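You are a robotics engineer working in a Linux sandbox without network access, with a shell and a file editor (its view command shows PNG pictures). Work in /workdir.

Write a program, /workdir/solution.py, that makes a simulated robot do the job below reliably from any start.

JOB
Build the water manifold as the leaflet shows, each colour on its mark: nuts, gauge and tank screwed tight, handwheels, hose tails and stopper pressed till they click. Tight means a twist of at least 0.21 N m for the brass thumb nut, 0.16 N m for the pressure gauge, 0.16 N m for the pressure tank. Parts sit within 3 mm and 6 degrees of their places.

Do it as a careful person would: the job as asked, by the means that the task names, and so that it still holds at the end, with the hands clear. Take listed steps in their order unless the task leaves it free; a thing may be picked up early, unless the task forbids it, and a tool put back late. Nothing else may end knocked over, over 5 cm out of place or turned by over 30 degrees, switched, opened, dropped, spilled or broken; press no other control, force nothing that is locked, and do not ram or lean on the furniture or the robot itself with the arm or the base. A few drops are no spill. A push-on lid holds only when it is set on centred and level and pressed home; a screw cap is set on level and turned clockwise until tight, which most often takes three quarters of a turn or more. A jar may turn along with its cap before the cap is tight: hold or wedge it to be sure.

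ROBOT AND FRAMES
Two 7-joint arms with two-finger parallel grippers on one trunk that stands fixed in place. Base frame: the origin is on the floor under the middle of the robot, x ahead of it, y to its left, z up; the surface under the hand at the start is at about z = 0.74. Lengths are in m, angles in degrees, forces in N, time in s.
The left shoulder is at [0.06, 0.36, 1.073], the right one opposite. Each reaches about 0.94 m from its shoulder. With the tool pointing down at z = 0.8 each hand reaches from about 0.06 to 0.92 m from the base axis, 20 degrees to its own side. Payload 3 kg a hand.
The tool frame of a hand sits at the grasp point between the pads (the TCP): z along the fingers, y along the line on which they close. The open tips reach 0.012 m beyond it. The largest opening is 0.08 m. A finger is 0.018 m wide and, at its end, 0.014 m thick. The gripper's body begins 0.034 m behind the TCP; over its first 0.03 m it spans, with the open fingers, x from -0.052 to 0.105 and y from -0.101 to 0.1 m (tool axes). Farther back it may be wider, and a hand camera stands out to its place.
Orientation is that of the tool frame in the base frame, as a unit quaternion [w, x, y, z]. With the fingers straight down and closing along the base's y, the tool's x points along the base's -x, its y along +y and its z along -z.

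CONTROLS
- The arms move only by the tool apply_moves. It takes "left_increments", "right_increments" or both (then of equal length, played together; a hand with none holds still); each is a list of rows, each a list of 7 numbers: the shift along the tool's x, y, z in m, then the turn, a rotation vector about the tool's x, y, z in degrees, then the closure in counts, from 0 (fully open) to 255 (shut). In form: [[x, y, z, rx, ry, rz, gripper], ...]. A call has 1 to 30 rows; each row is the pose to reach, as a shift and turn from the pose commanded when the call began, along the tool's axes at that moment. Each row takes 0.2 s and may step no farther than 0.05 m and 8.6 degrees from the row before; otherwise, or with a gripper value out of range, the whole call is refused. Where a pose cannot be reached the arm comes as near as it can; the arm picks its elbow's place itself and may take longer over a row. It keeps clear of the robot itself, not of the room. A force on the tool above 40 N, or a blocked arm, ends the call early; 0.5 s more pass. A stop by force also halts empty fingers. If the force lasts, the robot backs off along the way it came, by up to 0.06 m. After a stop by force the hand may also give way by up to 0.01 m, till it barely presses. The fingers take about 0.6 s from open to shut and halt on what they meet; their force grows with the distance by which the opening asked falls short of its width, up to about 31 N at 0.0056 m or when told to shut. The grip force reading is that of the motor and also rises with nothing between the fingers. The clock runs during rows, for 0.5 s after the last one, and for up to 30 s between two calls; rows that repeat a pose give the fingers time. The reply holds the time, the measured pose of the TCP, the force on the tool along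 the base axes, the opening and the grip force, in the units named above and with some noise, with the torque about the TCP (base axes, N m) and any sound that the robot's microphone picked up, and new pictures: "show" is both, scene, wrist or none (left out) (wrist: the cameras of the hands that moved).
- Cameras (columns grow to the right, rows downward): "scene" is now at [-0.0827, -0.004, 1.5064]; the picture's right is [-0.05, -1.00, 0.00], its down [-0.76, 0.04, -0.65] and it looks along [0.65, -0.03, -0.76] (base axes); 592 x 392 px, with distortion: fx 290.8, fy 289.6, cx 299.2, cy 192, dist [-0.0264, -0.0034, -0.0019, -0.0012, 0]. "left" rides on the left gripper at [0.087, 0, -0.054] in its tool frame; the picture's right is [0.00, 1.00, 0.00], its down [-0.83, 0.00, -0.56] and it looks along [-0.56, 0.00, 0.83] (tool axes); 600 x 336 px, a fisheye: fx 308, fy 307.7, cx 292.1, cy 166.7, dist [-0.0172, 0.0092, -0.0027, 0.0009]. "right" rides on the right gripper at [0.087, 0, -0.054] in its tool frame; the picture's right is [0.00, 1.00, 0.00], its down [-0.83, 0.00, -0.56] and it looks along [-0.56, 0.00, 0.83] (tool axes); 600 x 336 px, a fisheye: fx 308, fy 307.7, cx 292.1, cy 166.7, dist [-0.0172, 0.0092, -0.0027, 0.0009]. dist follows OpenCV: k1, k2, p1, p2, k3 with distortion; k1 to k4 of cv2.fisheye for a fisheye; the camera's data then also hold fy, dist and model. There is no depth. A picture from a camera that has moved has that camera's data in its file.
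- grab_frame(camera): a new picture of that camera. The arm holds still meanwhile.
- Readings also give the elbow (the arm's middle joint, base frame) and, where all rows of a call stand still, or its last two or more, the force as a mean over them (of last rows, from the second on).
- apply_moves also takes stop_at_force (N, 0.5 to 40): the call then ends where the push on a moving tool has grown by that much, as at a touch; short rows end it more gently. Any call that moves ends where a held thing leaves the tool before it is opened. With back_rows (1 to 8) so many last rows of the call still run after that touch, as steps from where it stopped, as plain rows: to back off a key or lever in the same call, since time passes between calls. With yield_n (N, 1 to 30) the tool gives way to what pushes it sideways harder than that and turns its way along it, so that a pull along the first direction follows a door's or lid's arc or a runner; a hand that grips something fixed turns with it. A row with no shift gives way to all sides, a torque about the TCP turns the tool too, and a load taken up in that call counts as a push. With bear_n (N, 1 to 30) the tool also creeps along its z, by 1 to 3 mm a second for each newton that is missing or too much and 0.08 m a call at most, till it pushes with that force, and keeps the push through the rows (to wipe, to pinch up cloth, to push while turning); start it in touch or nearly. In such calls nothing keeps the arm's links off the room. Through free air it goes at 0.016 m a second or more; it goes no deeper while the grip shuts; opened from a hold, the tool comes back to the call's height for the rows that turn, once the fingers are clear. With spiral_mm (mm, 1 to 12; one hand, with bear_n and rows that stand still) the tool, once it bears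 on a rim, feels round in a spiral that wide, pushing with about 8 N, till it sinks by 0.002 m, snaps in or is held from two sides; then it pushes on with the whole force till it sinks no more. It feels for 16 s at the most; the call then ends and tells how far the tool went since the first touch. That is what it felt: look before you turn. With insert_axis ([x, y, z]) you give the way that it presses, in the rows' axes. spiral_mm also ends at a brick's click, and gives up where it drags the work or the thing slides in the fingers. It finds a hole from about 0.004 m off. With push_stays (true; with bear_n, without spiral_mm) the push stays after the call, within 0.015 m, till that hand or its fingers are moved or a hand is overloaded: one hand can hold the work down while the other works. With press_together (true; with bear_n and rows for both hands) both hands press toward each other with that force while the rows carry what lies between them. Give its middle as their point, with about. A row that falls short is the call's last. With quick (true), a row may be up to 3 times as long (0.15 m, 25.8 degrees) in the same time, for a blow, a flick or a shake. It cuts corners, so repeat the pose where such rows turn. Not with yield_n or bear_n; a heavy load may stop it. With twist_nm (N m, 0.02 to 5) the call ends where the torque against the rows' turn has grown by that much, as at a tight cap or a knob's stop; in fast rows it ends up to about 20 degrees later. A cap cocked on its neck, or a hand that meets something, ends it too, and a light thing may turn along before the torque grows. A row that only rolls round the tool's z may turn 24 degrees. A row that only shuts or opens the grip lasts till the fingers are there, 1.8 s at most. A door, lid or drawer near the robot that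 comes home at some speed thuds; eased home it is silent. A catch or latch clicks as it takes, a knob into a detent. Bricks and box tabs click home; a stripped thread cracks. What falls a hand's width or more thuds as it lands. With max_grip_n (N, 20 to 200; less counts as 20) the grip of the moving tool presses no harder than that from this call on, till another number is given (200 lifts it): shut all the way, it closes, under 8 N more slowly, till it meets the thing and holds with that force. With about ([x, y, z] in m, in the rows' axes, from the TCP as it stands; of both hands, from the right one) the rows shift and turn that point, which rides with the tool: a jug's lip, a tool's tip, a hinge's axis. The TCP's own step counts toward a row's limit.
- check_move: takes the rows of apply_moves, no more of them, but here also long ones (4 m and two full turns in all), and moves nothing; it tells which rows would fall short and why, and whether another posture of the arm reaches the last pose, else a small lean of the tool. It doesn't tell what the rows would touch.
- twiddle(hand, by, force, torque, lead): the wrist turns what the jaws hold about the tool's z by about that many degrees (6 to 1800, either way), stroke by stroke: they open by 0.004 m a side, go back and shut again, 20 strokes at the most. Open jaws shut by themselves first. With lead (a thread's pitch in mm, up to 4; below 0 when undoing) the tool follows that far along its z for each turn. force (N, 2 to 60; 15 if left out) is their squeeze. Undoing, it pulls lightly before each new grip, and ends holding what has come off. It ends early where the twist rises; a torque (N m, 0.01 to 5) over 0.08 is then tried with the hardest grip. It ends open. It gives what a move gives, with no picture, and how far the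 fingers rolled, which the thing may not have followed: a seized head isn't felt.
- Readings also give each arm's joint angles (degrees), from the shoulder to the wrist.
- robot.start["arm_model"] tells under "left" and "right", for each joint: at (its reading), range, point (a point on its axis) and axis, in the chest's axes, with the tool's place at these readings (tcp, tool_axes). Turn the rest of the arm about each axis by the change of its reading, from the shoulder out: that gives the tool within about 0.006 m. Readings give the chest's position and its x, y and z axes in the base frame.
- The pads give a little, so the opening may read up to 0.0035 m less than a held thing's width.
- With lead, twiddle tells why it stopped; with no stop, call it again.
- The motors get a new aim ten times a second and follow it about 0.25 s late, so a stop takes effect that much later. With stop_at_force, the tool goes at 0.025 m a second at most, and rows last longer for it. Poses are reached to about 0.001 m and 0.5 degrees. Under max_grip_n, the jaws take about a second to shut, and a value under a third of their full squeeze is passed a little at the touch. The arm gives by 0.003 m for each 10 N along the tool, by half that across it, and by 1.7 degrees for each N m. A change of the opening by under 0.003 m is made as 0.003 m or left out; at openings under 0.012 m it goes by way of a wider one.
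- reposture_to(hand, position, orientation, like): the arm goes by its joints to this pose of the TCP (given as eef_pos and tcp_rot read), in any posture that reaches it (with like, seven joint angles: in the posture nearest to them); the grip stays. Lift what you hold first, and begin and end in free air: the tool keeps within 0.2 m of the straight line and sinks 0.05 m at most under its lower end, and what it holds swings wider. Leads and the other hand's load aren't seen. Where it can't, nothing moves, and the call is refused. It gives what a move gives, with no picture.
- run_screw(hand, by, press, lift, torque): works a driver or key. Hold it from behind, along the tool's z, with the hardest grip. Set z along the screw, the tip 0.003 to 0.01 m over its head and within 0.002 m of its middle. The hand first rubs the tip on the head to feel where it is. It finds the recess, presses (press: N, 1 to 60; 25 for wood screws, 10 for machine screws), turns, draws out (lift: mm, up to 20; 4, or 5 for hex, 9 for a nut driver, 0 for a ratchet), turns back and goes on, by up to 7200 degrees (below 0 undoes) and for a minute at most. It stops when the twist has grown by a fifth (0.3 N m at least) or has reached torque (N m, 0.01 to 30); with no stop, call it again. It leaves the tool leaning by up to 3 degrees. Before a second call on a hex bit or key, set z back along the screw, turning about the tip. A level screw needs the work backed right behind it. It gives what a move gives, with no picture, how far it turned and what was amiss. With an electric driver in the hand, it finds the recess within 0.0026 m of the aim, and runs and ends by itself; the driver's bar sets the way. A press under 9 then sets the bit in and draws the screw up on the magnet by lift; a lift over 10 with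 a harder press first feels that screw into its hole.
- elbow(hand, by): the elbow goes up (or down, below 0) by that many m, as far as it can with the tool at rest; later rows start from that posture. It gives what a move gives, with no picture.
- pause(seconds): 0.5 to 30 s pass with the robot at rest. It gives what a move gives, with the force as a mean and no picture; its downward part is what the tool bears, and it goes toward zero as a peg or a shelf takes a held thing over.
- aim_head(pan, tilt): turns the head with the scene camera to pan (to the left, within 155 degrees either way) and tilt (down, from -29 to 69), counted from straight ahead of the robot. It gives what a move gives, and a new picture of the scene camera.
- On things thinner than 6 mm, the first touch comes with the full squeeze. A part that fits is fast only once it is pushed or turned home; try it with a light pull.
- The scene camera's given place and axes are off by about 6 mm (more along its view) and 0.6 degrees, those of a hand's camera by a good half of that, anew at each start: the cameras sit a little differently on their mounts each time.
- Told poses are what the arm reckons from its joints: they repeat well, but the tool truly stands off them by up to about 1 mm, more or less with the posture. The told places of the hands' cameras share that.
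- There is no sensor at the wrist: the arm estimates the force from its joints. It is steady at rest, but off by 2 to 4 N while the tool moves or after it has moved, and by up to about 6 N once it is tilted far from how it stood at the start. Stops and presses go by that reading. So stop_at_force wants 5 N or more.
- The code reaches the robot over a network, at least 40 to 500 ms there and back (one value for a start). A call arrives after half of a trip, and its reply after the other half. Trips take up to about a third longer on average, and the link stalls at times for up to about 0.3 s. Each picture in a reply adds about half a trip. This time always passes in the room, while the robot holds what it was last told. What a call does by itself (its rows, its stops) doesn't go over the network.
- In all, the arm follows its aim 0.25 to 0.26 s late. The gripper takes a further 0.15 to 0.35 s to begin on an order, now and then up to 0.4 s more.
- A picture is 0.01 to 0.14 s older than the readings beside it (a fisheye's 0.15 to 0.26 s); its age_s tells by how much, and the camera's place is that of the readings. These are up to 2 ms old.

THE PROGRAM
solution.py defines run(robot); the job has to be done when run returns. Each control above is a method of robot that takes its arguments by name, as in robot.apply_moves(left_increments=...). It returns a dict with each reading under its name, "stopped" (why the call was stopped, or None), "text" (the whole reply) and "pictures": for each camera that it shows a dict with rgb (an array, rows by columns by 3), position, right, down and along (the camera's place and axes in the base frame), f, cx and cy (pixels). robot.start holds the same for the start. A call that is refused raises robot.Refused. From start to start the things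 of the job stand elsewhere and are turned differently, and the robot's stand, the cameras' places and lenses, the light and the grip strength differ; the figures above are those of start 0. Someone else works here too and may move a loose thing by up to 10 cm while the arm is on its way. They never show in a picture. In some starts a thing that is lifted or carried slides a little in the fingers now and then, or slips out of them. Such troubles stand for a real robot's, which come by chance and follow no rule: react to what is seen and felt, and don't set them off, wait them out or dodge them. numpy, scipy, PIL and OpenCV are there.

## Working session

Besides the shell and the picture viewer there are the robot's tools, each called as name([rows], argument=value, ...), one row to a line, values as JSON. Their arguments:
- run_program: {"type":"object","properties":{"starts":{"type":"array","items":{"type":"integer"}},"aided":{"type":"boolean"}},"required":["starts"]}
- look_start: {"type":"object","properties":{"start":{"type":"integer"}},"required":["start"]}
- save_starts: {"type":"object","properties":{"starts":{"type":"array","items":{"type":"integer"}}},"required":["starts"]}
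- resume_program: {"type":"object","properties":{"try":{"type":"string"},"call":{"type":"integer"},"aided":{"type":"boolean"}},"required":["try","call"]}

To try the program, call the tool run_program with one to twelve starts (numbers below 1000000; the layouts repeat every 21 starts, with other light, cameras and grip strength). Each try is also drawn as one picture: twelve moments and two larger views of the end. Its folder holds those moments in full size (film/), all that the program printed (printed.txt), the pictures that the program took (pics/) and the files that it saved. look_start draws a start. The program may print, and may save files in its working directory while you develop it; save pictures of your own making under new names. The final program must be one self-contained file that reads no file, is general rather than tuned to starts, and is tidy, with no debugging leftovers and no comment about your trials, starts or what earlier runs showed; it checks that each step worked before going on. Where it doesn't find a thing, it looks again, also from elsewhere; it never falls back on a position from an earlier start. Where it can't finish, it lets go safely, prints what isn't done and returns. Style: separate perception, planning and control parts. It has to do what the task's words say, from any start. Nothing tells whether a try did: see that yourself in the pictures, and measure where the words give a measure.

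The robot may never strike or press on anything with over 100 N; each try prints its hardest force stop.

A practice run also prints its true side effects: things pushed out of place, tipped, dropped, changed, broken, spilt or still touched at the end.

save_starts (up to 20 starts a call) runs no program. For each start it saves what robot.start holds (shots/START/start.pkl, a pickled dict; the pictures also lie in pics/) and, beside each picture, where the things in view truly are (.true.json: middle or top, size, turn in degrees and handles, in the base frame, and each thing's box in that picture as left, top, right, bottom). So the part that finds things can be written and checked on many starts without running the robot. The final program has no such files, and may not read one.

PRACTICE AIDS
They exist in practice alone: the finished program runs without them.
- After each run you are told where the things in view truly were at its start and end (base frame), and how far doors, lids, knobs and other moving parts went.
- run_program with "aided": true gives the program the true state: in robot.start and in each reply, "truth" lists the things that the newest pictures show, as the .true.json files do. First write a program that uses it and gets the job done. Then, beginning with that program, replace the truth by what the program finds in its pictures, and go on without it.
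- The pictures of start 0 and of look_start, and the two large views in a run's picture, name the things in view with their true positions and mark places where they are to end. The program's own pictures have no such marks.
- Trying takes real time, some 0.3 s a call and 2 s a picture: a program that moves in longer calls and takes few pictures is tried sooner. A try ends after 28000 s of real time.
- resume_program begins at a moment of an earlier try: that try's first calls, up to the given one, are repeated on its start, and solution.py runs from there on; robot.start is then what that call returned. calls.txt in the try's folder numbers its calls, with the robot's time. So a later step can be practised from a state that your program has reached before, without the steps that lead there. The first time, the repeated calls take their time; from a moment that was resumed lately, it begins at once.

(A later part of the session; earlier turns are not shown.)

```bash
cd /workdir; wc -l dev/src/*.py; cat dev/src/50_planning.py
```

```text
   18 dev/src/00_head.py
  155 dev/src/10_geometry.py
  239 dev/src/20_shapes.py
  344 dev/src/30_views.py
  300 dev/src/40_scene.py
  395 dev/src/50_planning.py
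  507 dev/src/60_control.py
 1958 total


# ======================================================================================
# Planning: grips, hand-overs, resting places and routes (costs are in seconds)
# ======================================================================================

LEAST_ROOM, AMPLE_ROOM, TRAVEL_ROOM = 2 * MM, 7 * MM, 15 * MM
FENCE = 0.59               # how far the hands may go to either side of the board's middle
HOVER = 70 * MM
ROW_SHIFT, ROW_TURN, ROW_ROLL = 45 * MM, 8.0, 23.0
FIRST_STROKE = 170         # degrees by which a tippy part is screwed in before the hand lets go
HAND_OVER_COST, SET_DOWN_COST = 20, 60


@dataclass
class Load:
    """A held part: its pose in the tool frame, and its width between the fingers."""
    kind: Kind
    pose: Pose
    width: float

    @property
    def box(self):
        points = self.pose.apply(self.kind.skin)
        return np.column_stack([points.min(0), points.max(0)])[None]


@dataclass
class Aim:
    """A pose for a hand and the opening of its fingers there."""
    hand: "Hand"
    tool: Pose
    opening: float
    cost: float = 0.0
    load: Load = None          # what the hand will hold once it shuts there
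    body: Body = None          # the loose part that this is

    def dearer(self, cost, **changes):
        return replace(self, cost=self.cost + cost, **changes)


def cheapest(aims):
    return min(filter(None, aims), key=lambda aim: aim.cost, default=None)


def swept_hand(opening):
    """The room that the hand needs to come and go along its own axis."""
    boxes = hand_boxes(opening)
    boxes[:, 2, 0] = boxes[:, 2, 0].min()
    return boxes


@cache
def hand_skin(opening):
    return np.vstack([cuboid(GREY, *box / MM, spacing=6).skin for box in hand_boxes(opening)])


def box_distance(points, boxes):
    """The least distance between the points and the boxes; zero if a point lies inside."""
    outside = np.maximum(np.maximum(boxes[..., 0] - points[:, None], points[:, None] - boxes[..., 1]), 0)
    return np.sqrt((outside ** 2).sum(-1).min(initial=1))


class Obstacles:
    """Everything on the bench, as points."""

    def __init__(self, scene, *without):
        self.scene = scene
        self.points = np.vstack([body.skin for body in scene.bodies(*without) + [Body(BOARD_RIM, scene.board)]])

    def room(self, tool, boxes):
        """How far boxes in the tool frame stay off everything. The floor is known best, so its gap counts more."""
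        corners = tool.apply(box_corners(boxes).reshape(-1, 3))
        fenced = corners[(corners[:, 2] < 1.05) | (np.abs(corners[:, 1]) > 0.55)]
        bounds = min((corners[:, 2] - self.scene.floor(corners)).min(), FENCE - np.abs(self.scene.board.local(fenced)[:, 0]).max(initial=0))
        if bounds < 0:
            return bounds
        near = ((self.points > corners.min(0) - TRAVEL_ROOM) & (self.points < corners.max(0) + TRAVEL_ROOM)).all(1)
        return min(3 * bounds, box_distance(tool.local(self.points[near]), boxes), TRAVEL_ROOM)


def lies_on(upper, lower):
    if norm(upper.centre - lower.centre) > upper.kind.radius + lower.kind.radius:
        return False
    above, below = np.nonzero(cdist(upper.skin[:, :2], lower.skin[:, :2]) < 2 * MM)
    return len(above) > 20 and (upper.skin[above, 2] - lower.skin[below, 2]).mean() > 4 * MM


def grip_poses(body):
    """Poses of a hand that could take the body from above, with the width between its fingers."""
    kind, pose = body.kind, body.pose
    if kind is PLATE:
        for spin, roll, shift in itertools.product((0, 180), (0, -7, 7, -12, 12), (0, -52, 52)):
            across = turn(pose.x, roll) @ pose.y
            yield Pose(pose.apply([shift * MM, 0, 6 * MM]), axes_from(turn(pose.x, roll) @ -pose.z, across) @ turn(UP, spin)), 32 * MM
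        return
    beneath = swing(UP, pose.z) @ AHEAD if body.tilt % 180 < 1 else unit(pose.z[2] * pose.z - UP)
    for azimuth in range(0, 360, 15):
        inward = turn(pose.z, azimuth) @ beneath
        across = np.cross(pose.z, inward)
        places = [(height * MM * pose.z, turn(across, -slant) @ -pose.z, across, width)
                  for height, width, slants in kind.grips for slant in {*slants, np.clip(round(body.tilt), min(slants), max(slants))}]
        if kind.end_grip:
            height, width, offset = kind.end_grip
            places += [((height * pose.z - offset * inward + aside * across) * MM, inward, pose.z, width) for aside in (0, -4, 4)]
        for place, pointing, closing, width in places:
            if angle_between(pointing, -UP) < 50:
                for sign in (1, -1):
                    yield Pose(pose.p + place, axes_from(pointing, sign * closing)), width * MM


def pinches_cleanly(load):
    """Whether only the pads meet the part when the hand shuts on it."""
    points = load.pose.apply(load.kind.skin)
    return box_distance(points, swept_hand(load.width + 2 * MM)) > 0


def slant_of(tool):
    return angle_between(tool.z, -UP)


def opening_for(width, slack):
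    return min(width + slack, WIDEST_OPENING)


def leg(start, goal, spin_change):
    """Rows from one pose to another, with the spare spin as a quick roll half-way."""
    spin, tilt = spin_of(start.R), 1.3 * angle_between(start.z, goal.z)
    count = 2 * int(np.ceil(max(norm(goal.p - start.p) / ROW_SHIFT, tilt / (0.8 * ROW_TURN), 1) / 2))
    limit = count * 0.8 * (ROW_TURN - tilt / count)
    roll = spin_change - np.clip(spin_change, -limit, limit)
    rolls = int(np.ceil(abs(roll) / ROW_ROLL))
    stations = [(t, 0) for t in range(1, count // 2 + 1)] + [(count // 2, i / rolls) for i in range(1, rolls + 1)] \
        + [(t, 1) for t in range(count // 2 + 1, count + 1)]
    return [Pose(start.p + (goal.p - start.p) * t / count,
                 tool_axes(spin + (spin_change - roll) * t / count + roll * rolled, start.z + (goal.z - start.z) * t / count))
            for t, rolled in stations]


def line(start, goal, step=ROW_SHIFT):
    """Rows straight from one pose to a near one."""
    rotation = Rotation.from_matrix(goal.R @ start.R.T).as_rotvec()
    count = int(np.ceil(max(norm(goal.p - start.p) / step, np.degrees(norm(rotation)) / ROW_TURN, 1)))
    return [start.turned(spun(t * rotation)).shifted(t * (goal.p - start.p)) for t in np.arange(1, count + 1) / count]


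def route(hand, goal, obstacles=None):
    """Rows that take a hand to the goal, as low over the obstacles as is safe; None if there is no way."""
    start, boxes = hand.tool, hand_boxes(hand.gap)
    if start.is_near(goal, 20 * MM, 20):
        return line(start, goal)
    if hand.load:
        boxes = np.vstack([boxes, hand.load.box])
    spin_change = hand.chain.spin_change(hand.joints, start, goal)
    best, best_room = None, LEAST_ROOM
    for level in min(start.p[2], goal.p[2]) + np.arange(0, 0.25, 0.02):
        first, last = (pose.shifted(UP * max(level - pose.p[2], 0)) for pose in (start, goal))
        across = leg(first, last, spin_change)
        room = min(obstacles.room(pose, boxes) for pose in halved([first] + across)) if obstacles else TRAVEL_ROOM
        if room > best_room:
            rise, descent = (line(a, b) if norm(a.p - b.p) else [] for a, b in ((start, first), (last, goal)))
            best, best_room = rise + across + descent, room
        if room >= TRAVEL_ROOM:
            break
    return best


def halved(poses):
    """The poses, and those half-way between them."""
    return poses + [Pose((a.p + b.p) / 2, axes_from(a.z + b.z, a.y + b.y)) for a, b in zip(poses, poses[1:])]


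def viewpoint(hand, target, spin, distance, lean):
    """The pose from which the hand's camera looks at the target; leaning makes it look more steeply."""
    axes = tool_axes(spin, turn(UP, spin) @ turn(LEFT, lean) @ -UP)
    return Pose(target - axes @ hand.camera.apply([0, 0, distance]), axes)


def parking_pose(hand):
    return Pose([0.44, 0.42 * hand.outward, 1.1], tool_axes(-20 * hand.outward))


def overview_pose(hand, attempt):
    return Pose([0.4 + 0.05 * (attempt % 2), (0.15 - 0.1 * (attempt % 3)) * hand.outward, 1.06], tool_axes())


def survey_poses(hand, block):
    """Poses that show the block from several sides, and then the hand's half of the bench."""
    side = hand.outward
    stations = [(-0.01, 0, BLOCK_TOP, 0, 0.28, 0), (0, 0.02, BLOCK_TOP, -80, 0.26, 0), (0, 0.06, BLOCK_TOP, 80, 0.28, 10),
                (0, 0.04, BLOCK_TOP, 0, 0.22, 25), (-0.13, 0.05, BOARD_TOP, 0, 0.28, 25), (-0.10, 0.32, BOARD_TOP, 0, 0.28, 25),
                (0.04, 0.32, BOARD_TOP, 0, 0.28, 10), (0.17, 0.32, BOARD_TOP, 0, 0.3, 0), (0.18, 0.08, BOARD_TOP, 0, 0.3, 0)]
    return [viewpoint(hand, np.array([block.p[0] + x, block.p[1] + side * y, z]), side * spin, distance, lean)
            for x, y, z, spin, distance, lean in stations]


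class Planner:
    """Chooses the next pose from the state of the scene and the hands."""

    def __init__(self, scene, hands):
        self.scene, self.hands = scene, hands
        self.refused, self.onward_costs = [], {}

    def start_afresh(self):
        self.refused, self.onward_costs = [], {}

    def refuse(self, aim):
        """Keeps later plans away from a pose that did not work."""
        self.refused.append(aim)
        self.onward_costs = {}

    def other(self, hand):
        return self.hands[1 - self.hands.index(hand)]

    def slot_for(self, kind):
        return next(slot for slot in SLOTS if slot.kind is kind and slot not in self.scene.filled)

    def within_reach(self, aims):
        """The aims that their hands can take, each with the cost of getting there."""
        found = []
        for hand in self.hands:
            own = [aim for aim in aims if aim.hand is hand
                   and not any(bad.hand is hand and bad.tool.is_near(aim.tool, 25 * MM, 10) for bad in self.refused)]
            if own:
                now, joints_now = hand.tool, hand.joints
                for aim, joints, solved in zip(own, *hand.chain.solve([aim.tool for aim in own])):
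                    wrist = aim.tool.backed(0.2).p
                    crossing = -hand.outward * min(wrist[1], aim.tool.p[1], key=lambda y: hand.outward * y)
                    if solved and wrist[0] > 0.2 and norm((wrist - hand.chain.shoulder)[:2]) > 0.32 and crossing < 0.27:
                        travel = 3 * norm(aim.tool.p - now.p) + 0.6 * abs(joints[6] - joints_now[6])
                        found.append(aim.dearer(travel + slant_of(aim.tool) / 5 + 30 * max(crossing, 0)))
        return sorted(found, key=lambda aim: aim.cost)

    @staticmethod
    def with_room(aim, obstacles, short=0.0):
        """The aim with a cost for its lack of room, or None if it has too little; the hand may stop a little short."""
        room = obstacles.room(aim.tool.shifted(short * UP), swept_hand(aim.opening))
        return aim.dearer(1.5 * max(AMPLE_ROOM - room, 0) / MM) if room >= LEAST_ROOM else None

    def best(self, aims, complete):
        """The cheapest of the aims once `complete` has added what else each costs, or has ruled it out."""
        best = None
        for aim in self.within_reach(aims):
            if best and aim.cost >= best.cost:
                break
            best = cheapest([best, complete(aim)])
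        return best

    def fetch(self, kind):
        """The grip on a part of this kind, or else on a part that is in the way of one; None if there is neither."""
        wanted = [body for body in self.scene.loose if body.kind is kind]
        if aim := cheapest(self.grip(body) for body in wanted):
            return aim
        for body in wanted:
            distances = {other: cdist(body.skin[::9], other.skin[::9]).min() for other in self.scene.loose if other is not body}
            near = sorted((other for other in distances if distances[other] < 0.12), key=distances.get)
            for away in [[other] for other in near] + [near]:
                if self.grip(body, away) and (aim := cheapest(self.grip(other, wanted=False) for other in away)):
                    return aim
        return None

    def grip(self, body, away=(), wanted=True):
        """The best grip on a loose part, as if the parts `away` were gone; a wanted one should lead on to its slot."""
        if any(lies_on(other, body) for other in self.scene.loose if other is not body and other not in away):
            return None
        obstacles, slot = Obstacles(self.scene, body, *away), self.slot_for(body.kind)
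        carrying = 10 * norm(slot.pose(self.scene.block, 0).p - body.centre)

        def complete(aim):
            choices = []
            for back, (slack, cost) in itertools.product((0, 2, 4, 6, 7.5), ((16, 0), (9, 3), (5, 8))):
                if not choices or choices[-1].cost > aim.cost + back / 2 + cost:
                    tool, width = aim.tool.backed(back * MM), aim.opening
                    load = Load(body.kind, tool.inverse() @ body.pose, width)
                    choice = self.with_room(aim.dearer(back / 2 + cost, tool=tool, load=load, opening=opening_for(width, slack * MM)), obstacles)
                    if choice and pinches_cleanly(load) and obstacles.room(tool, hand_boxes(width)[:FINGER_BOXES]) > MM:
                        choices.append(cheapest(choices + [choice]))
            return choices[-1].dearer(self.onward_cost(aim.hand, choices[-1].load) if wanted else 0) if choices else None

        return self.best([Aim(hand, tool, width, carrying, body=body) for tool, width in grip_poses(body) for hand in self.hands], complete)

    def onward_cost(self, hand, load):
        """What it takes to get a part from this grip into its slot."""
        key = (hand, load.kind, *np.round(np.r_[load.pose.p / (4 * MM), 8 * load.pose.z]).astype(int))
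        if key not in self.onward_costs:
            if seating := self.seating(hand, load):
                self.onward_costs[key] = slant_of(seating.tool) / 3
            elif meeting := self.hand_over(hand, load):
                self.onward_costs[key] = HAND_OVER_COST + meeting[1].cost / 4
            else:
                self.onward_costs[key] = SET_DOWN_COST
        return self.onward_costs[key]

    def seating(self, hand, load):
        """The pose in which the hand has put its load into the slot, or None."""
        kind = load.kind
        if angle_between(load.pose.z, -UP) > (8 if kind.is_tippy else 32):
            return None
        seat, obstacles = self.slot_for(kind).pose(self.scene.block, kind.entered), Obstacles(self.scene)
        aims = [Aim(hand, seat.turned(turn(UP, yaw)) @ load.pose.inverse(), opening_for(load.width, slack * MM), cost)
                for yaw in range(0, 360, 180 if kind is PLATE else 15) for slack, cost in ((14, 0), (7, 2))]

        def complete(aim):
            if kind.is_tippy and hand.chain.roll_range(hand.chain.solve([aim.tool])[0][0])[1] < FIRST_STROKE:
                return None
            return self.with_room(aim, obstacles, 2 * MM)

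        return self.best(aims, complete)

    def taking_poses(self, load):
        """Poses in the holder's tool frame in which the other hand can take the load by its head, with their room."""
        height, width, _ = load.kind.grips[0]
        axis = load.pose.z
        across = np.cross(axis, UP) if 20 < angle_between(axis, UP) < 160 else LEFT
        for azimuth, back in itertools.product((0, 180, 90, 270), (0, 3 * MM)):
            tool = Pose(load.pose.p + (height * MM + back) * axis, axes_from(-axis, turn(axis, azimuth) @ across))
            opening = opening_for(width * MM, 14 * MM)
            room = box_distance(tool.apply(hand_skin(opening)), swept_hand(opening_for(load.width, 10 * MM)))
            if room >= LEAST_ROOM:
                yield tool, opening, Load(load.kind, tool.inverse() @ load.pose, width * MM), (back + 2 * max(AMPLE_ROOM - room, 0)) / MM

    def hand_over(self, giver, load):
        """The aims of both hands at which the other takes the load so that it can seat it, or None."""
        if load.kind is PLATE or angle_between(load.pose.z, -UP) < 60:
            return None
        taker, obstacles, pairs = self.other(giver), Obstacles(self.scene), []
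        for relative, opening, taken, cost in self.taking_poses(load):
            if not self.seating(taker, taken):
                continue
            onward = UP - relative.z
            below = np.cross(onward, UP + relative.z if norm(UP + relative.z) > 0.3 else AHEAD)
            for x, z, twist in itertools.product((0, 0.08), (0.9, 0.95, 1.0), (0, -30, 30, 90, -90, 180)):
                toward = -giver.outward * LEFT
                axes = axes_from(toward, turn(toward, twist) @ np.cross(toward, -UP)) @ axes_from(onward, below).T
                tool = Pose([np.clip(self.scene.board.p[0] - 0.07, 0.42, 0.5) + x, 0, z], axes)
                extra = cost + 40 * (x + z - 0.9) + abs(twist) / 15
                pairs.append((Aim(giver, tool, opening_for(load.width, 10 * MM), extra), Aim(taker, tool @ relative, opening, extra, taken)))
        in_reach = {aim.tool for aim in self.within_reach([aim for pair in pairs for aim in pair])}
        for give, take in sorted(pairs, key=lambda pair: pair[0].cost):
            poses = ((give.tool, np.vstack([swept_hand(give.opening), load.box])), (take.tool, swept_hand(take.opening)))
            if {give.tool, take.tool} <= in_reach and all(obstacles.room(*pose) >= TRAVEL_ROOM for pose in poses):
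                return give, take
        return None

    def resting_place(self, hand, load):
        """The pose in which the hand has set its load down on a free spot from which it can go on, or None."""
        scene, kind, obstacles = self.scene, load.kind, Obstacles(self.scene)
        others = np.array([body.centre for body in scene.loose] + [scene.block.p])
        grid = scene.board.apply([[x * MM, y * MM, 0] for x in range(-390, 391, 30) for y in range(-130, 131, 26)])
        aims = []
        for spot in grid[(cdist(grid[:, :2], obstacles.points[obstacles.points[:, 2] > BOARD_TOP + MM, :2][::5]).min(1) > 0.03)]:
            crowding = 60 * np.maximum(0.13 - norm(others - spot), 0).sum()
            for spin, tilt in itertools.product(range(0, 360, 45), kind.rests):
                axis = tool_axes(spin) @ load.pose.z
                if abs(angle_between(axis, UP) - tilt) < 48:
                    axes = swing(axis, turn(UP, heading(axis)) @ turn(LEFT, tilt) @ UP) @ tool_axes(spin) @ load.pose.R
                    body = resting(kind, axes, spot, BOARD_TOP)
                    aims.append(Aim(hand, body.pose @ load.pose.inverse(), opening_for(load.width, 10 * MM), crowding + 30 * (tilt == 180), body=body))
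        trials = itertools.count()

        def complete(aim):
            around = box_distance(aim.body.pose.local(obstacles.points), np.column_stack([kind.skin.min(0), kind.skin.max(0)])[None])
            if around < TRAVEL_ROOM or not self.with_room(aim, obstacles, MM):
                return None
            if not any(self.leads_on(aim.body)):
                return aim.dearer(SET_DOWN_COST)
            if next(trials) > 8:
                return None
            onward = self.grip(aim.body)
            return aim.dearer(0 if onward and onward.cost < SET_DOWN_COST else SET_DOWN_COST)

        return self.best(aims, complete)

    def leads_on(self, body):
        """For the most direct grips on a part that are within reach, whether they lead on to its slot."""
        aims = [Aim(hand, tool, width) for tool, width in grip_poses(body) if slant_of(tool) < 12 for hand in self.hands]
        for aim in self.within_reach(aims):
            yield self.onward_cost(aim.hand, Load(body.kind, aim.tool.inverse() @ body.pose, aim.opening)) < SET_DOWN_COST

    def over(self, slot, height, opening):
        """An upright hand over the slot, with its TCP at this height over the block, or None."""
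        spot, obstacles = slot.pose(self.scene.block, height).p, Obstacles(self.scene, slot)
        aims = [Aim(hand, Pose(spot, tool_axes(spin)), opening, 20 * norm(hand.tool.p - spot)) for hand in self.hands for spin in range(0, 360, 10)]
        return self.best(aims, lambda aim: self.with_room(aim, obstacles))

    def lookouts(self, spot):
        """Aims of an empty hand that show a spot from its left and from its right."""
        obstacles, aims = Obstacles(self.scene), []
        for offset in (0.07, -0.07):
            choices = [Aim(hand, viewpoint(hand, spot + offset * LEFT, spin, distance, lean), hand.gap, (25 - lean) / 2 + abs(spin) / 20)
                       for hand in self.hands if not hand.load and (not aims or hand is aims[0].hand)
                       for spin, distance, lean in itertools.product((0, -45, 45), (0.24, 0.29), (20, 10, 0))]
            aim = self.best(choices, lambda aim: aim if obstacles.room(aim.tool, hand_boxes(aim.opening)) >= TRAVEL_ROOM else None)
            aims += [aim] if aim else []
        return aims
```

```bash
cd /workdir; cat dev/src/60_control.py
```

```text
# ======================================================================================
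# Control: the hands
# ======================================================================================

class Setback(Exception):
    """An action failed in a way that can be made good. `spot` is where things may have moved."""

    def __init__(self, hand, reason, spot=None):
        super().__init__(reason)
        self.hand, self.spot = hand, spot


class Dropped(Setback):
    """The held part has left the hand."""


class Unfinished(Exception):
    """The job cannot be taken any further."""


class Link:
    """The robot, its newest readings and the number of clicks that it has heard."""

    def __init__(self, robot):
        self.robot, self.reading, self.clicks = robot, robot.start, 0

    def call(self, control, **arguments):
        self.reading = getattr(self.robot, control)(**arguments)
        sounds = [line for line in self.reading["text"].splitlines() if line.startswith("heard")]
        self.clicks += any("snap" in sound or "click" in sound for sound in sounds)
        log_call(control, arguments, self.reading)  #DBG
        return self.reading["stopped"] or ""


class Hand:
    """One arm with its gripper and camera. Its poses are true ones: the calibration is allowed for."""

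    MOST_ROWS = 30

    def __init__(self, side, link):
        start = link.reading
        self.side, self.link, self.load = side, link, None
        self.outward = 1 if side == "left" else -1
        self.chain = Chain(start["arm_model"][side], Pose(start["chest position"], np.transpose(start["chest axes"])))
        self.calibration = Calibration(self.chain)
        self.opening = self.gap
        self.camera = self.told_tool.inverse() @ self.view().told

    def read(self, name):
        return self.link.reading[f"{self.side}_{name}"]

    @property
    def joints(self):
        return np.radians(self.read("joint angles"))

    @property
    def gap(self):
        return self.read("finger_gap")

    @property
    def told_tool(self):
        return Pose(self.read("eef_pos"), Rotation.from_quat(np.roll(self.read("tcp_rot"), -1)).as_matrix())

    @property
    def tool(self):
        return self.calibration.deflection(self.joints) @ self.told_tool

    @property
    def held(self):
        return Body(self.load.kind, self.tool @ self.load.pose)

    def view(self):
        return View(self.link.reading["pictures"][self.side], self.side, self.joints, self.told_tool, self.gap).calibrate(self.calibration)

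    def rows(self, origin, poses):
        rows, previous = [], np.zeros(3)
        for pose in poses:
            rotation = np.degrees(Rotation.from_matrix(origin.R.T @ pose.R).as_rotvec())
            previous = min(rotation, rotation - 360 * unit(rotation), key=lambda vector: norm(vector - previous))
            rows.append([*origin.local(pose.p).tolist(), *previous.tolist(), int(round(255 * (1 - self.opening / WIDEST_OPENING)))])
        return {f"{self.side}_increments": rows}

    def can_follow(self, poses):
        rows = self.rows(self.tool, poses[::-(len(poses) // self.MOST_ROWS + 1)][::-1])
        reply = self.link.robot.check_move(**rows)
        log_check(rows, reply)  #DBG
        return not any("fall short" in key for key in reply)

    def follow(self, poses, show="none", **options):
        """Plays the poses as rows; returns why the robot stopped early, if it did."""
        origin, stopped = self.tool, ""
        while poses and not stopped:
            batch, poses = poses[:self.MOST_ROWS], poses[self.MOST_ROWS:]
            stopped = self.link.call("apply_moves", **self.rows(origin, batch), show="none" if poses else show, **options)
            origin = batch[-1]
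        if self.load and ("left the tool" in stopped or self.gap < 4 * MM):
            lost, self.load = self.held, None
            raise Dropped(self, f"the {lost.kind.name} slipped out of the hand", lost.centre)
        return stopped

    def go(self, poses, **options):
        if self.follow(poses, **options) or not self.tool.is_near(poses[-1], 5 * MM, 3):
            raise Setback(self, "the arm did not get to its pose", self.tool.p)

    def look(self, poses=()):
        """Goes along the poses and takes a picture at rest."""
        poses = list(poses) or [self.tool]
        self.go(poses + poses[-1:] * 2, show="wrist")
        return self.view()

    def settle(self, goal):
        for _ in range(2):
            if not self.tool.is_near(goal, 0.4 * MM, 0.15):
                self.go(line(self.tool, goal) + [goal])

    def feel(self, goal, force, step):
        """Moves towards the goal until something pushes back with this force; tells whether it did."""
        return bool(self.follow(line(self.tool, goal, step), stop_at_force=force))

    def feel_for_hole(self):
        self.follow([self.tool] * 2, bear_n=12, spiral_mm=4, insert_axis=(-UP @ self.tool.R).tolist())

    def set_opening(self, opening, **options):
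        self.opening = opening
        self.follow([self.tool] * 2, **options)

    def take(self, aim):
        """Shuts on a part at the aim, which the pads centre between them."""
        self.set_opening(0, max_grip_n=200)
        if not -5 * MM < self.gap - aim.load.width < 3 * MM:
            self.set_opening(aim.opening)
            raise Setback(self, f"the fingers missed the {aim.load.kind.name}", aim.tool.p)
        self.load = replace(aim.load, pose=aim.load.pose.shifted(self.tool.local(aim.tool.p) * [1, 0, 1]))

    def let_go(self, opening, distance):
        self.load, self.opening = None, opening
        self.go([self.tool] * 2 + line(self.tool, self.tool.backed(distance), 20 * MM))

    def roll(self, degrees, opening, **options):
        """Sets the fingers, then rolls the tool about its z; returns how far it rolled."""
        start, before, self.opening = self.tool, self.joints, opening
        angles = np.linspace(0, degrees, int(np.ceil(abs(degrees) / ROW_ROLL)) + 1)
        stopped = self.follow([start] + [start.turned(turn(start.z, angle)) for angle in angles], **options)
        return self.chain.roll_range(before)[1] - self.chain.roll_range(self.joints)[1] if stopped else degrees

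    def tighten(self, torque, pitch):
        """Turns what lies between the fingers clockwise; tells whether its twist rose to the torque."""
        stopped = self.link.call("twiddle", hand=self.side, by=180, force=25, torque=torque, lead=pitch / MM)
        self.opening = self.gap
        return "rose to the torque" in stopped


# ======================================================================================
# Control: the job
# ======================================================================================

class Assembler:
    """Takes each part through the actions that its state calls for, and makes setbacks good."""

    MOST_ACTIONS, MOST_SURVEYS = 24, 4

    def __init__(self, robot):
        self.link = Link(robot)
        self.hands = [Hand(side, self.link) for side in SIDES]
        self.scene = self.planner = self.aim = None
        self.done, self.turned, self.clicks_before, self.surveys = [], {}, 0, 0

    def build(self):
        self.survey()
        for slot in SLOTS:
            if slot not in self.done:  #DBG
                checkpoint(self, slot)  #DBG
            if slot not in self.done:
                self.install(slot)

    def install(self, slot):
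        self.planner.start_afresh()
        for _ in range(self.MOST_ACTIONS):
            try:
                if slot not in self.scene.filled:
                    self.advance(slot)
                elif self.finish(slot):
                    self.done.append(slot)
                    return
            except Setback as setback:
                self.recover(setback)
        raise Unfinished(f"the {slot} did not go home")

    def advance(self, slot):
        hand = next((hand for hand in self.hands if hand.load), None)
        if hand is None:
            self.fetch(slot.kind)
        elif hand.load.kind is slot.kind and (aim := self.planner.seating(hand, hand.load)):
            self.seat(aim, slot)
        elif hand.load.kind is slot.kind and (aims := self.planner.hand_over(hand, hand.load)):
            self.hand_over(*aims)
        else:
            self.set_down(hand)

    def recover(self, setback):
        say("SETBACK", setback)  #DBG
        hand = setback.hand
        if self.aim and not isinstance(setback, Dropped):
            self.planner.refuse(self.aim)
        self.aim = None
        try:
            hand.follow(line(hand.tool, hand.tool.shifted(0.05 * UP) if hand.load else hand.tool.backed(0.05), 15 * MM))
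            if setback.spot is not None:
                self.search(setback.spot)
        except Setback as second:
            say("SETBACK in recovery", second)  #DBG
            if isinstance(second, Dropped):
                self.recover(second)

    # ---- Moving about

    def travel(self, hand, goal, alone=True, then=()):
        """The rows to a goal, checked with the robot; the other hand first makes room unless both are needed."""
        if alone:
            self.park(self.hands[1 - self.hands.index(hand)])
        poses = route(hand, goal, self.scene and Obstacles(self.scene))
        if poses is None or not hand.can_follow([*poses, *then]):
            raise Setback(hand, "the arm cannot get there")
        return poses

    def park(self, hand):
        goal = parking_pose(hand)
        if not hand.tool.is_near(goal, 0.02, 10):
            hand.go(self.travel(hand, goal, alone=False))

    def hover(self, aim, goal):
        """Takes the hand to a pose short of its aim and returns its view from there."""
        self.aim = aim
        say("aim", describe(aim))  #DBG
        view = aim.hand.look(self.travel(aim.hand, goal, then=[aim.tool]))
        keep(self, view, aim)  #DBG
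        return view

    # ---- Looking

    def views_from(self, hand, poses):
        views = []
        for pose in poses:
            try:
                views.append(hand.look(self.travel(hand, pose)))
            except Setback as setback:
                say("SETBACK in looking", setback)  #DBG
                if isinstance(setback, Dropped):
                    raise
        return views

    def survey(self):
        """Looks over the whole bench and finds everything anew; the first time it also calibrates the cameras."""
        while self.surveys < self.MOST_SURVEYS:
            overviews = [view for hand in self.hands for view in self.views_from(hand, [overview_pose(hand, self.surveys)])]
            self.surveys += 1
            block = find_block(overviews)
            if block is None:
                continue
            views = [view for hand in self.hands[::-1] for view in self.views_from(hand, survey_poses(hand, block))]
            if self.take_in(views, block):
                return
        raise Unfinished("the bench does not show what is needed")

    def take_in(self, views, block):
        close = [view for view in views if norm(view.pose.p - block.p) < 0.36]
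        if self.scene:
            fit = fit_marks(self.scene, block, close, FLAT)
        else:
            fit = calibrate({hand.side: hand.calibration for hand in self.hands}, close, block)
        say("survey agreement", round(fit.agreement, 2), fit.body.pose.p, heading(fit.body.pose.x))  #DBG
        views = [view.calibrate(self.hands[SIDES.index(view.side)].calibration) for view in views]
        block = fit.body.pose
        board = fit.agreement > 0.5 and find_board(views, block)
        leaflet = board and find_leaflet(views, board)
        if not leaflet:
            return False
        self.scene = Scene(block, board, leaflet, self.scene.filled if self.scene else [])
        self.planner = Planner(self.scene, self.hands)
        find_parts(self.scene, views)
        keep_survey(self, views)  #DBG
        return True

    def search(self, spot):
        """Looks round a spot from two sides and brings the scene up to date."""
        spot = np.r_[spot[:2], BOARD_TOP]
        views = [view for aim in self.planner.lookouts(spot) for view in self.views_from(aim.hand, [aim.tool])]
        if views:
            if not follow_block(self.scene, views) and norm(spot - self.scene.block.p) < 0.2:
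                return self.survey()
            forget_moved(self.scene, views)
            find_parts(self.scene, views)
            keep_survey(self, views)  #DBG

    # ---- Handling

    def fetch(self, kind):
        aim = self.planner.fetch(kind)
        if aim is None:
            return self.survey()
        hand, wanted = aim.hand, aim.body.kind is kind
        hand.opening = aim.opening
        view = self.hover(aim, aim.tool.backed(HOVER))
        body = confirm(aim.body, view, self.scene)
        self.scene.loose.remove(aim.body)
        if body is None:
            self.aim = None
            raise Setback(hand, f"the {aim.body.kind.name} has moved", aim.body.centre)
        self.scene.loose.append(body)
        if moved := forget_moved(self.scene, [view]):
            self.aim = None
            raise Setback(hand, f"the {moved[0].kind.name} has moved", moved[0].centre)
        if aim := self.planner.grip(body, wanted=wanted):
            self.pick_up(aim)

    def pick_up(self, aim):
        self.aim, hand = aim, aim.hand
        say("pick", describe(aim))  #DBG
        hand.opening = aim.opening
        hand.go(self.travel(hand, aim.tool.backed(HOVER), then=[aim.tool]) + [aim.tool.backed(0.045)] * 2)
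        self.reach_in(aim)
        self.scene.loose.remove(aim.body)
        hand.go(line(hand.tool, hand.tool.shifted(0.03 * UP), 8 * MM))

    @staticmethod
    def reach_in(aim):
        hand = aim.hand
        if not hand.feel(aim.tool, 9, 5 * MM):
            hand.settle(aim.tool)
        elif not hand.tool.is_near(aim.tool, 3 * MM, 3):
            raise Setback(hand, "the hand met something", aim.tool.p)
        hand.take(aim)

    def hand_over(self, give, take):
        giver, taker = give.hand, take.hand
        views = [self.hover(give, give.tool)]
        self.aim, taker.opening = take, take.opening
        views.append(taker.look(self.travel(taker, take.tool.backed(HOVER), alone=False, then=[take.tool])))
        keep(self, views[-1], take)  #DBG
        giver.load = see_load(giver.load, views)
        take = replace(take, tool=giver.held.pose @ take.load.pose.inverse())
        taker.go(line(taker.tool, take.tool.backed(0.05)) + [take.tool.backed(0.05)])
        self.reach_in(take)
        giver.let_go(give.opening, HOVER)

    def set_down(self, hand):
        aim = self.planner.resting_place(hand, hand.load)
        if aim is None:
            raise Unfinished(f"there is no free place for the {hand.load.kind.name}")
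        hand.load = see_load(hand.load, [self.hover(aim, aim.tool.shifted(0.03 * UP))])
        goal = aim.body.pose @ hand.load.pose.inverse()
        hand.go(line(hand.tool, goal.shifted(0.012 * UP)))
        hand.feel(goal.shifted(-8 * MM * UP), 5, 1.5 * MM)
        self.scene.loose.append(hand.held)
        hand.let_go(aim.opening, 0.05)

    def seat(self, aim, slot):
        hand, kind = aim.hand, slot.kind
        self.clicks_before, self.turned[slot] = self.link.clicks, 0
        view = self.hover(aim, aim.tool.shifted((kind.touch - kind.entered + 15 * MM) * UP))
        for attempt in range(3):
            self.line_up(hand, slot, view)
            hand.feel(self.holding(hand, slot, kind.entered - 6 * MM), 7, 2 * MM)
            if not self.has_entered(hand, slot):
                keep(self, hand.look(), aim)  #DBG
                hand.feel_for_hole()
            if self.has_entered(hand, slot) and (not kind.is_tippy or self.start_thread(hand, slot)):
                self.scene.filled.append(slot)
                return hand.let_go(aim.opening, 0.035)
            view = hand.look(line(hand.tool, hand.tool.shifted((self.height_of(hand, slot) < kind.touch + 20 * MM) * 0.012 * UP)))
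        raise Setback(hand, f"the {kind.name} did not go in")

    def line_up(self, hand, slot, view):
        """Brings the held part just over its slot, by where the view shows the two."""
        for _ in range(3):
            hand.load = see_load(hand.load, [view])
            if not follow_block(self.scene, [view], [hand.held]):
                self.aim = None
                raise Setback(hand, "the block has moved", self.scene.block.p)
            goal = self.holding(hand, slot, slot.kind.touch + 4 * MM)
            if hand.tool.is_near(goal.shifted((hand.tool.p[2] - goal.p[2]) * UP), 3 * MM, 0.3 if slot.kind is PLATE else 3):
                break
            view = hand.look(line(hand.tool, goal.shifted(4 * MM * UP)))
            keep(self, view, self.aim)  #DBG
        hand.settle(goal)

    def holding(self, hand, slot, height):
        """The pose of the hand that holds its part upright over the slot, with the foot at this height."""
        place, part = slot.pose(self.scene.block, height), hand.held.pose
        if slot.kind is PLATE:
            axes = place.R @ turn(UP, 180 * (part.x @ place.x < 0))
        else:
            axes = swing(part.z, UP) @ part.R
        return Pose(place.p, axes) @ hand.load.pose.inverse()

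    def height_of(self, hand, slot):
        return hand.held.pose.p[2] - self.scene.block.p[2]

    def has_entered(self, hand, slot):
        kind = slot.kind
        say("height %.1f entered %.1f off" % (self.height_of(hand, slot) / MM, kind.entered / MM), (hand.held.pose.p - slot.pose(self.scene.block, 0).p)[:2] / MM)  #DBG
        return self.height_of(hand, slot) < kind.entered + np.clip((kind.touch - kind.entered) / 2, 1.5 * MM, 4 * MM)

    def start_thread(self, hand, slot):
        """Screws the held part in by a first stroke; tells whether it then holds against a light pull."""
        start, axis = hand.tool, hand.held.pose.p
        hand.follow([start.turned(turn(-UP, angle), axis).shifted(-(0.7 * MM + slot.kind.pitch * angle / 360) * UP)
                     for angle in np.linspace(0, FIRST_STROKE, int(FIRST_STROKE / ROW_TURN) + 2)[1:]], twist_nm=TWIST_GUARD)
        self.turned[slot] = FIRST_STROKE
        rest = hand.tool
        holds = hand.feel(rest.shifted(5 * MM * UP), 5, MM)
        if holds:
            hand.go([rest])
        return holds

    # ---- Making fast

    def finish(self, slot):
        """Presses or screws home a part that is in its slot; tells whether it then sits as it should."""
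        kind = slot.kind
        height, width, _ = kind.grips[0] if kind.turns else (0, 0, 0)
        tcp, opening = (height + 2) * MM, opening_for(width * MM, 10 * MM)
        if not kind.turns:
            tcp, opening = kind.length + FINGER_REACH, 0
        aim = self.planner.over(slot, kind.seated + tcp, opening)
        if aim is None:
            raise Unfinished(f"no hand gets at the {slot}")
        aim.hand.opening = opening
        proud = self.inspect(slot, self.hover(aim, aim.tool.backed(0.05)))
        if kind.turns:
            tight = self.screw(aim.hand, slot, tcp, opening)
            return self.inspect(slot, aim.hand.look(line(aim.hand.tool, aim.hand.tool.backed(0.05)))) < SEAT_TOLERANCE and tight
        if kind.clicks:
            return self.press(aim.hand, slot, tcp, (34, 38))
        return proud < SEAT_TOLERANCE or self.press(aim.hand, slot, tcp, (14,))

    def inspect(self, slot, view):
        """How far the part stands proud of its seat; a part that is not there is looked for."""
        follow_block(self.scene, [view])
        proud = height_in_slot(slot, [view], self.scene)
        keep(self, view, self.aim)  #DBG
        if proud is None:
            self.scene.filled.remove(slot)
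            raise Setback(self.aim.hand, f"the {slot.kind.name} is not in its place", slot.pose(self.scene.block, 0).p)
        return proud

    def press(self, hand, slot, tcp, forces):
        """Presses with the shut fingertips until the part clicks; tells whether it did or else feels seated."""
        seat = Pose(slot.pose(self.scene.block, slot.kind.seated + tcp).p, hand.tool.R)
        hand.go(line(hand.tool, seat.backed(0.014)))
        hand.feel(seat.backed(-4 * MM), 6, 2 * MM)
        say("press from %.1f" % ((hand.tool.p[2] - seat.p[2]) / MM))  #DBG
        for force in forces:
            if self.link.clicks == self.clicks_before or not slot.kind.clicks:
                hand.feel(seat.backed(-0.016), force, MM)
                say("press to %.1f" % ((hand.tool.p[2] - seat.p[2]) / MM), self.link.clicks - self.clicks_before)  #DBG
        proud = hand.tool.p[2] - seat.p[2]
        hand.go(line(hand.tool, seat.backed(0.025)))
        return self.link.clicks > self.clicks_before or proud < (0.5 * MM if slot.kind.clicks else SEAT_TOLERANCE)

    def screw(self, hand, slot, tcp, opening):
        """Runs the part down its thread in long strokes, then tightens it; tells whether it took the torque."""
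        kind = slot.kind
        while True:
            to_go = 360 * kind.turns - 60 - self.turned[slot]
            hand.roll(hand.chain.roll_range(hand.joints)[0], opening)
            height = max(kind.entered - kind.pitch * self.turned[slot] / 360, kind.seated)
            goal = Pose(slot.pose(self.scene.block, height + tcp).p, tool_axes(spin_of(hand.tool.R)))
            if not hand.tool.is_near(goal, 5 * MM, 5):
                hand.go(line(hand.tool, goal.backed(0.03)))
                if hand.feel(goal, 9, 5 * MM):
                    raise Setback(hand, f"the fingers met the {kind.name}")
            hand.settle(goal)
            if to_go < 30:
                break
            stroke = min(to_go, hand.chain.roll_range(hand.joints)[1])
            rolled = hand.roll(stroke, 0, twist_nm=TWIST_GUARD, max_grip_n=20)
            self.turned[slot] += rolled if rolled == stroke else to_go
        return any(hand.tighten(kind.torque + margin, kind.pitch) for margin in (0.06, 0.06, 0.06, 0.04, 0.02))

    # ---- Leaving

    def leave(self):
        """Puts down what is still held and takes both hands clear of the work."""
        for hand in self.hands:
            for action in (self.set_down, self.park) if hand.load else (self.park,):
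                try:
                    action(hand)
                except (Setback, Unfinished) as trouble:
                    print(f"The {hand.side} hand could not get clear: {trouble}.")


SEAT_TOLERANCE, TWIST_GUARD = 2.5 * MM, 0.35


def run(robot):
    assembler = Assembler(robot)
    assembler = resume(assembler, robot)  #DBG
    try:
        assembler.build()
    except (Unfinished, Setback, robot.Refused) as trouble:
        print(f"Stopped: {trouble}.")
    assembler.leave()
    left = [str(slot) for slot in SLOTS if slot not in assembler.done]
    print("Not done: " + "; ".join(left) + "." if left else "The manifold is built.")
```

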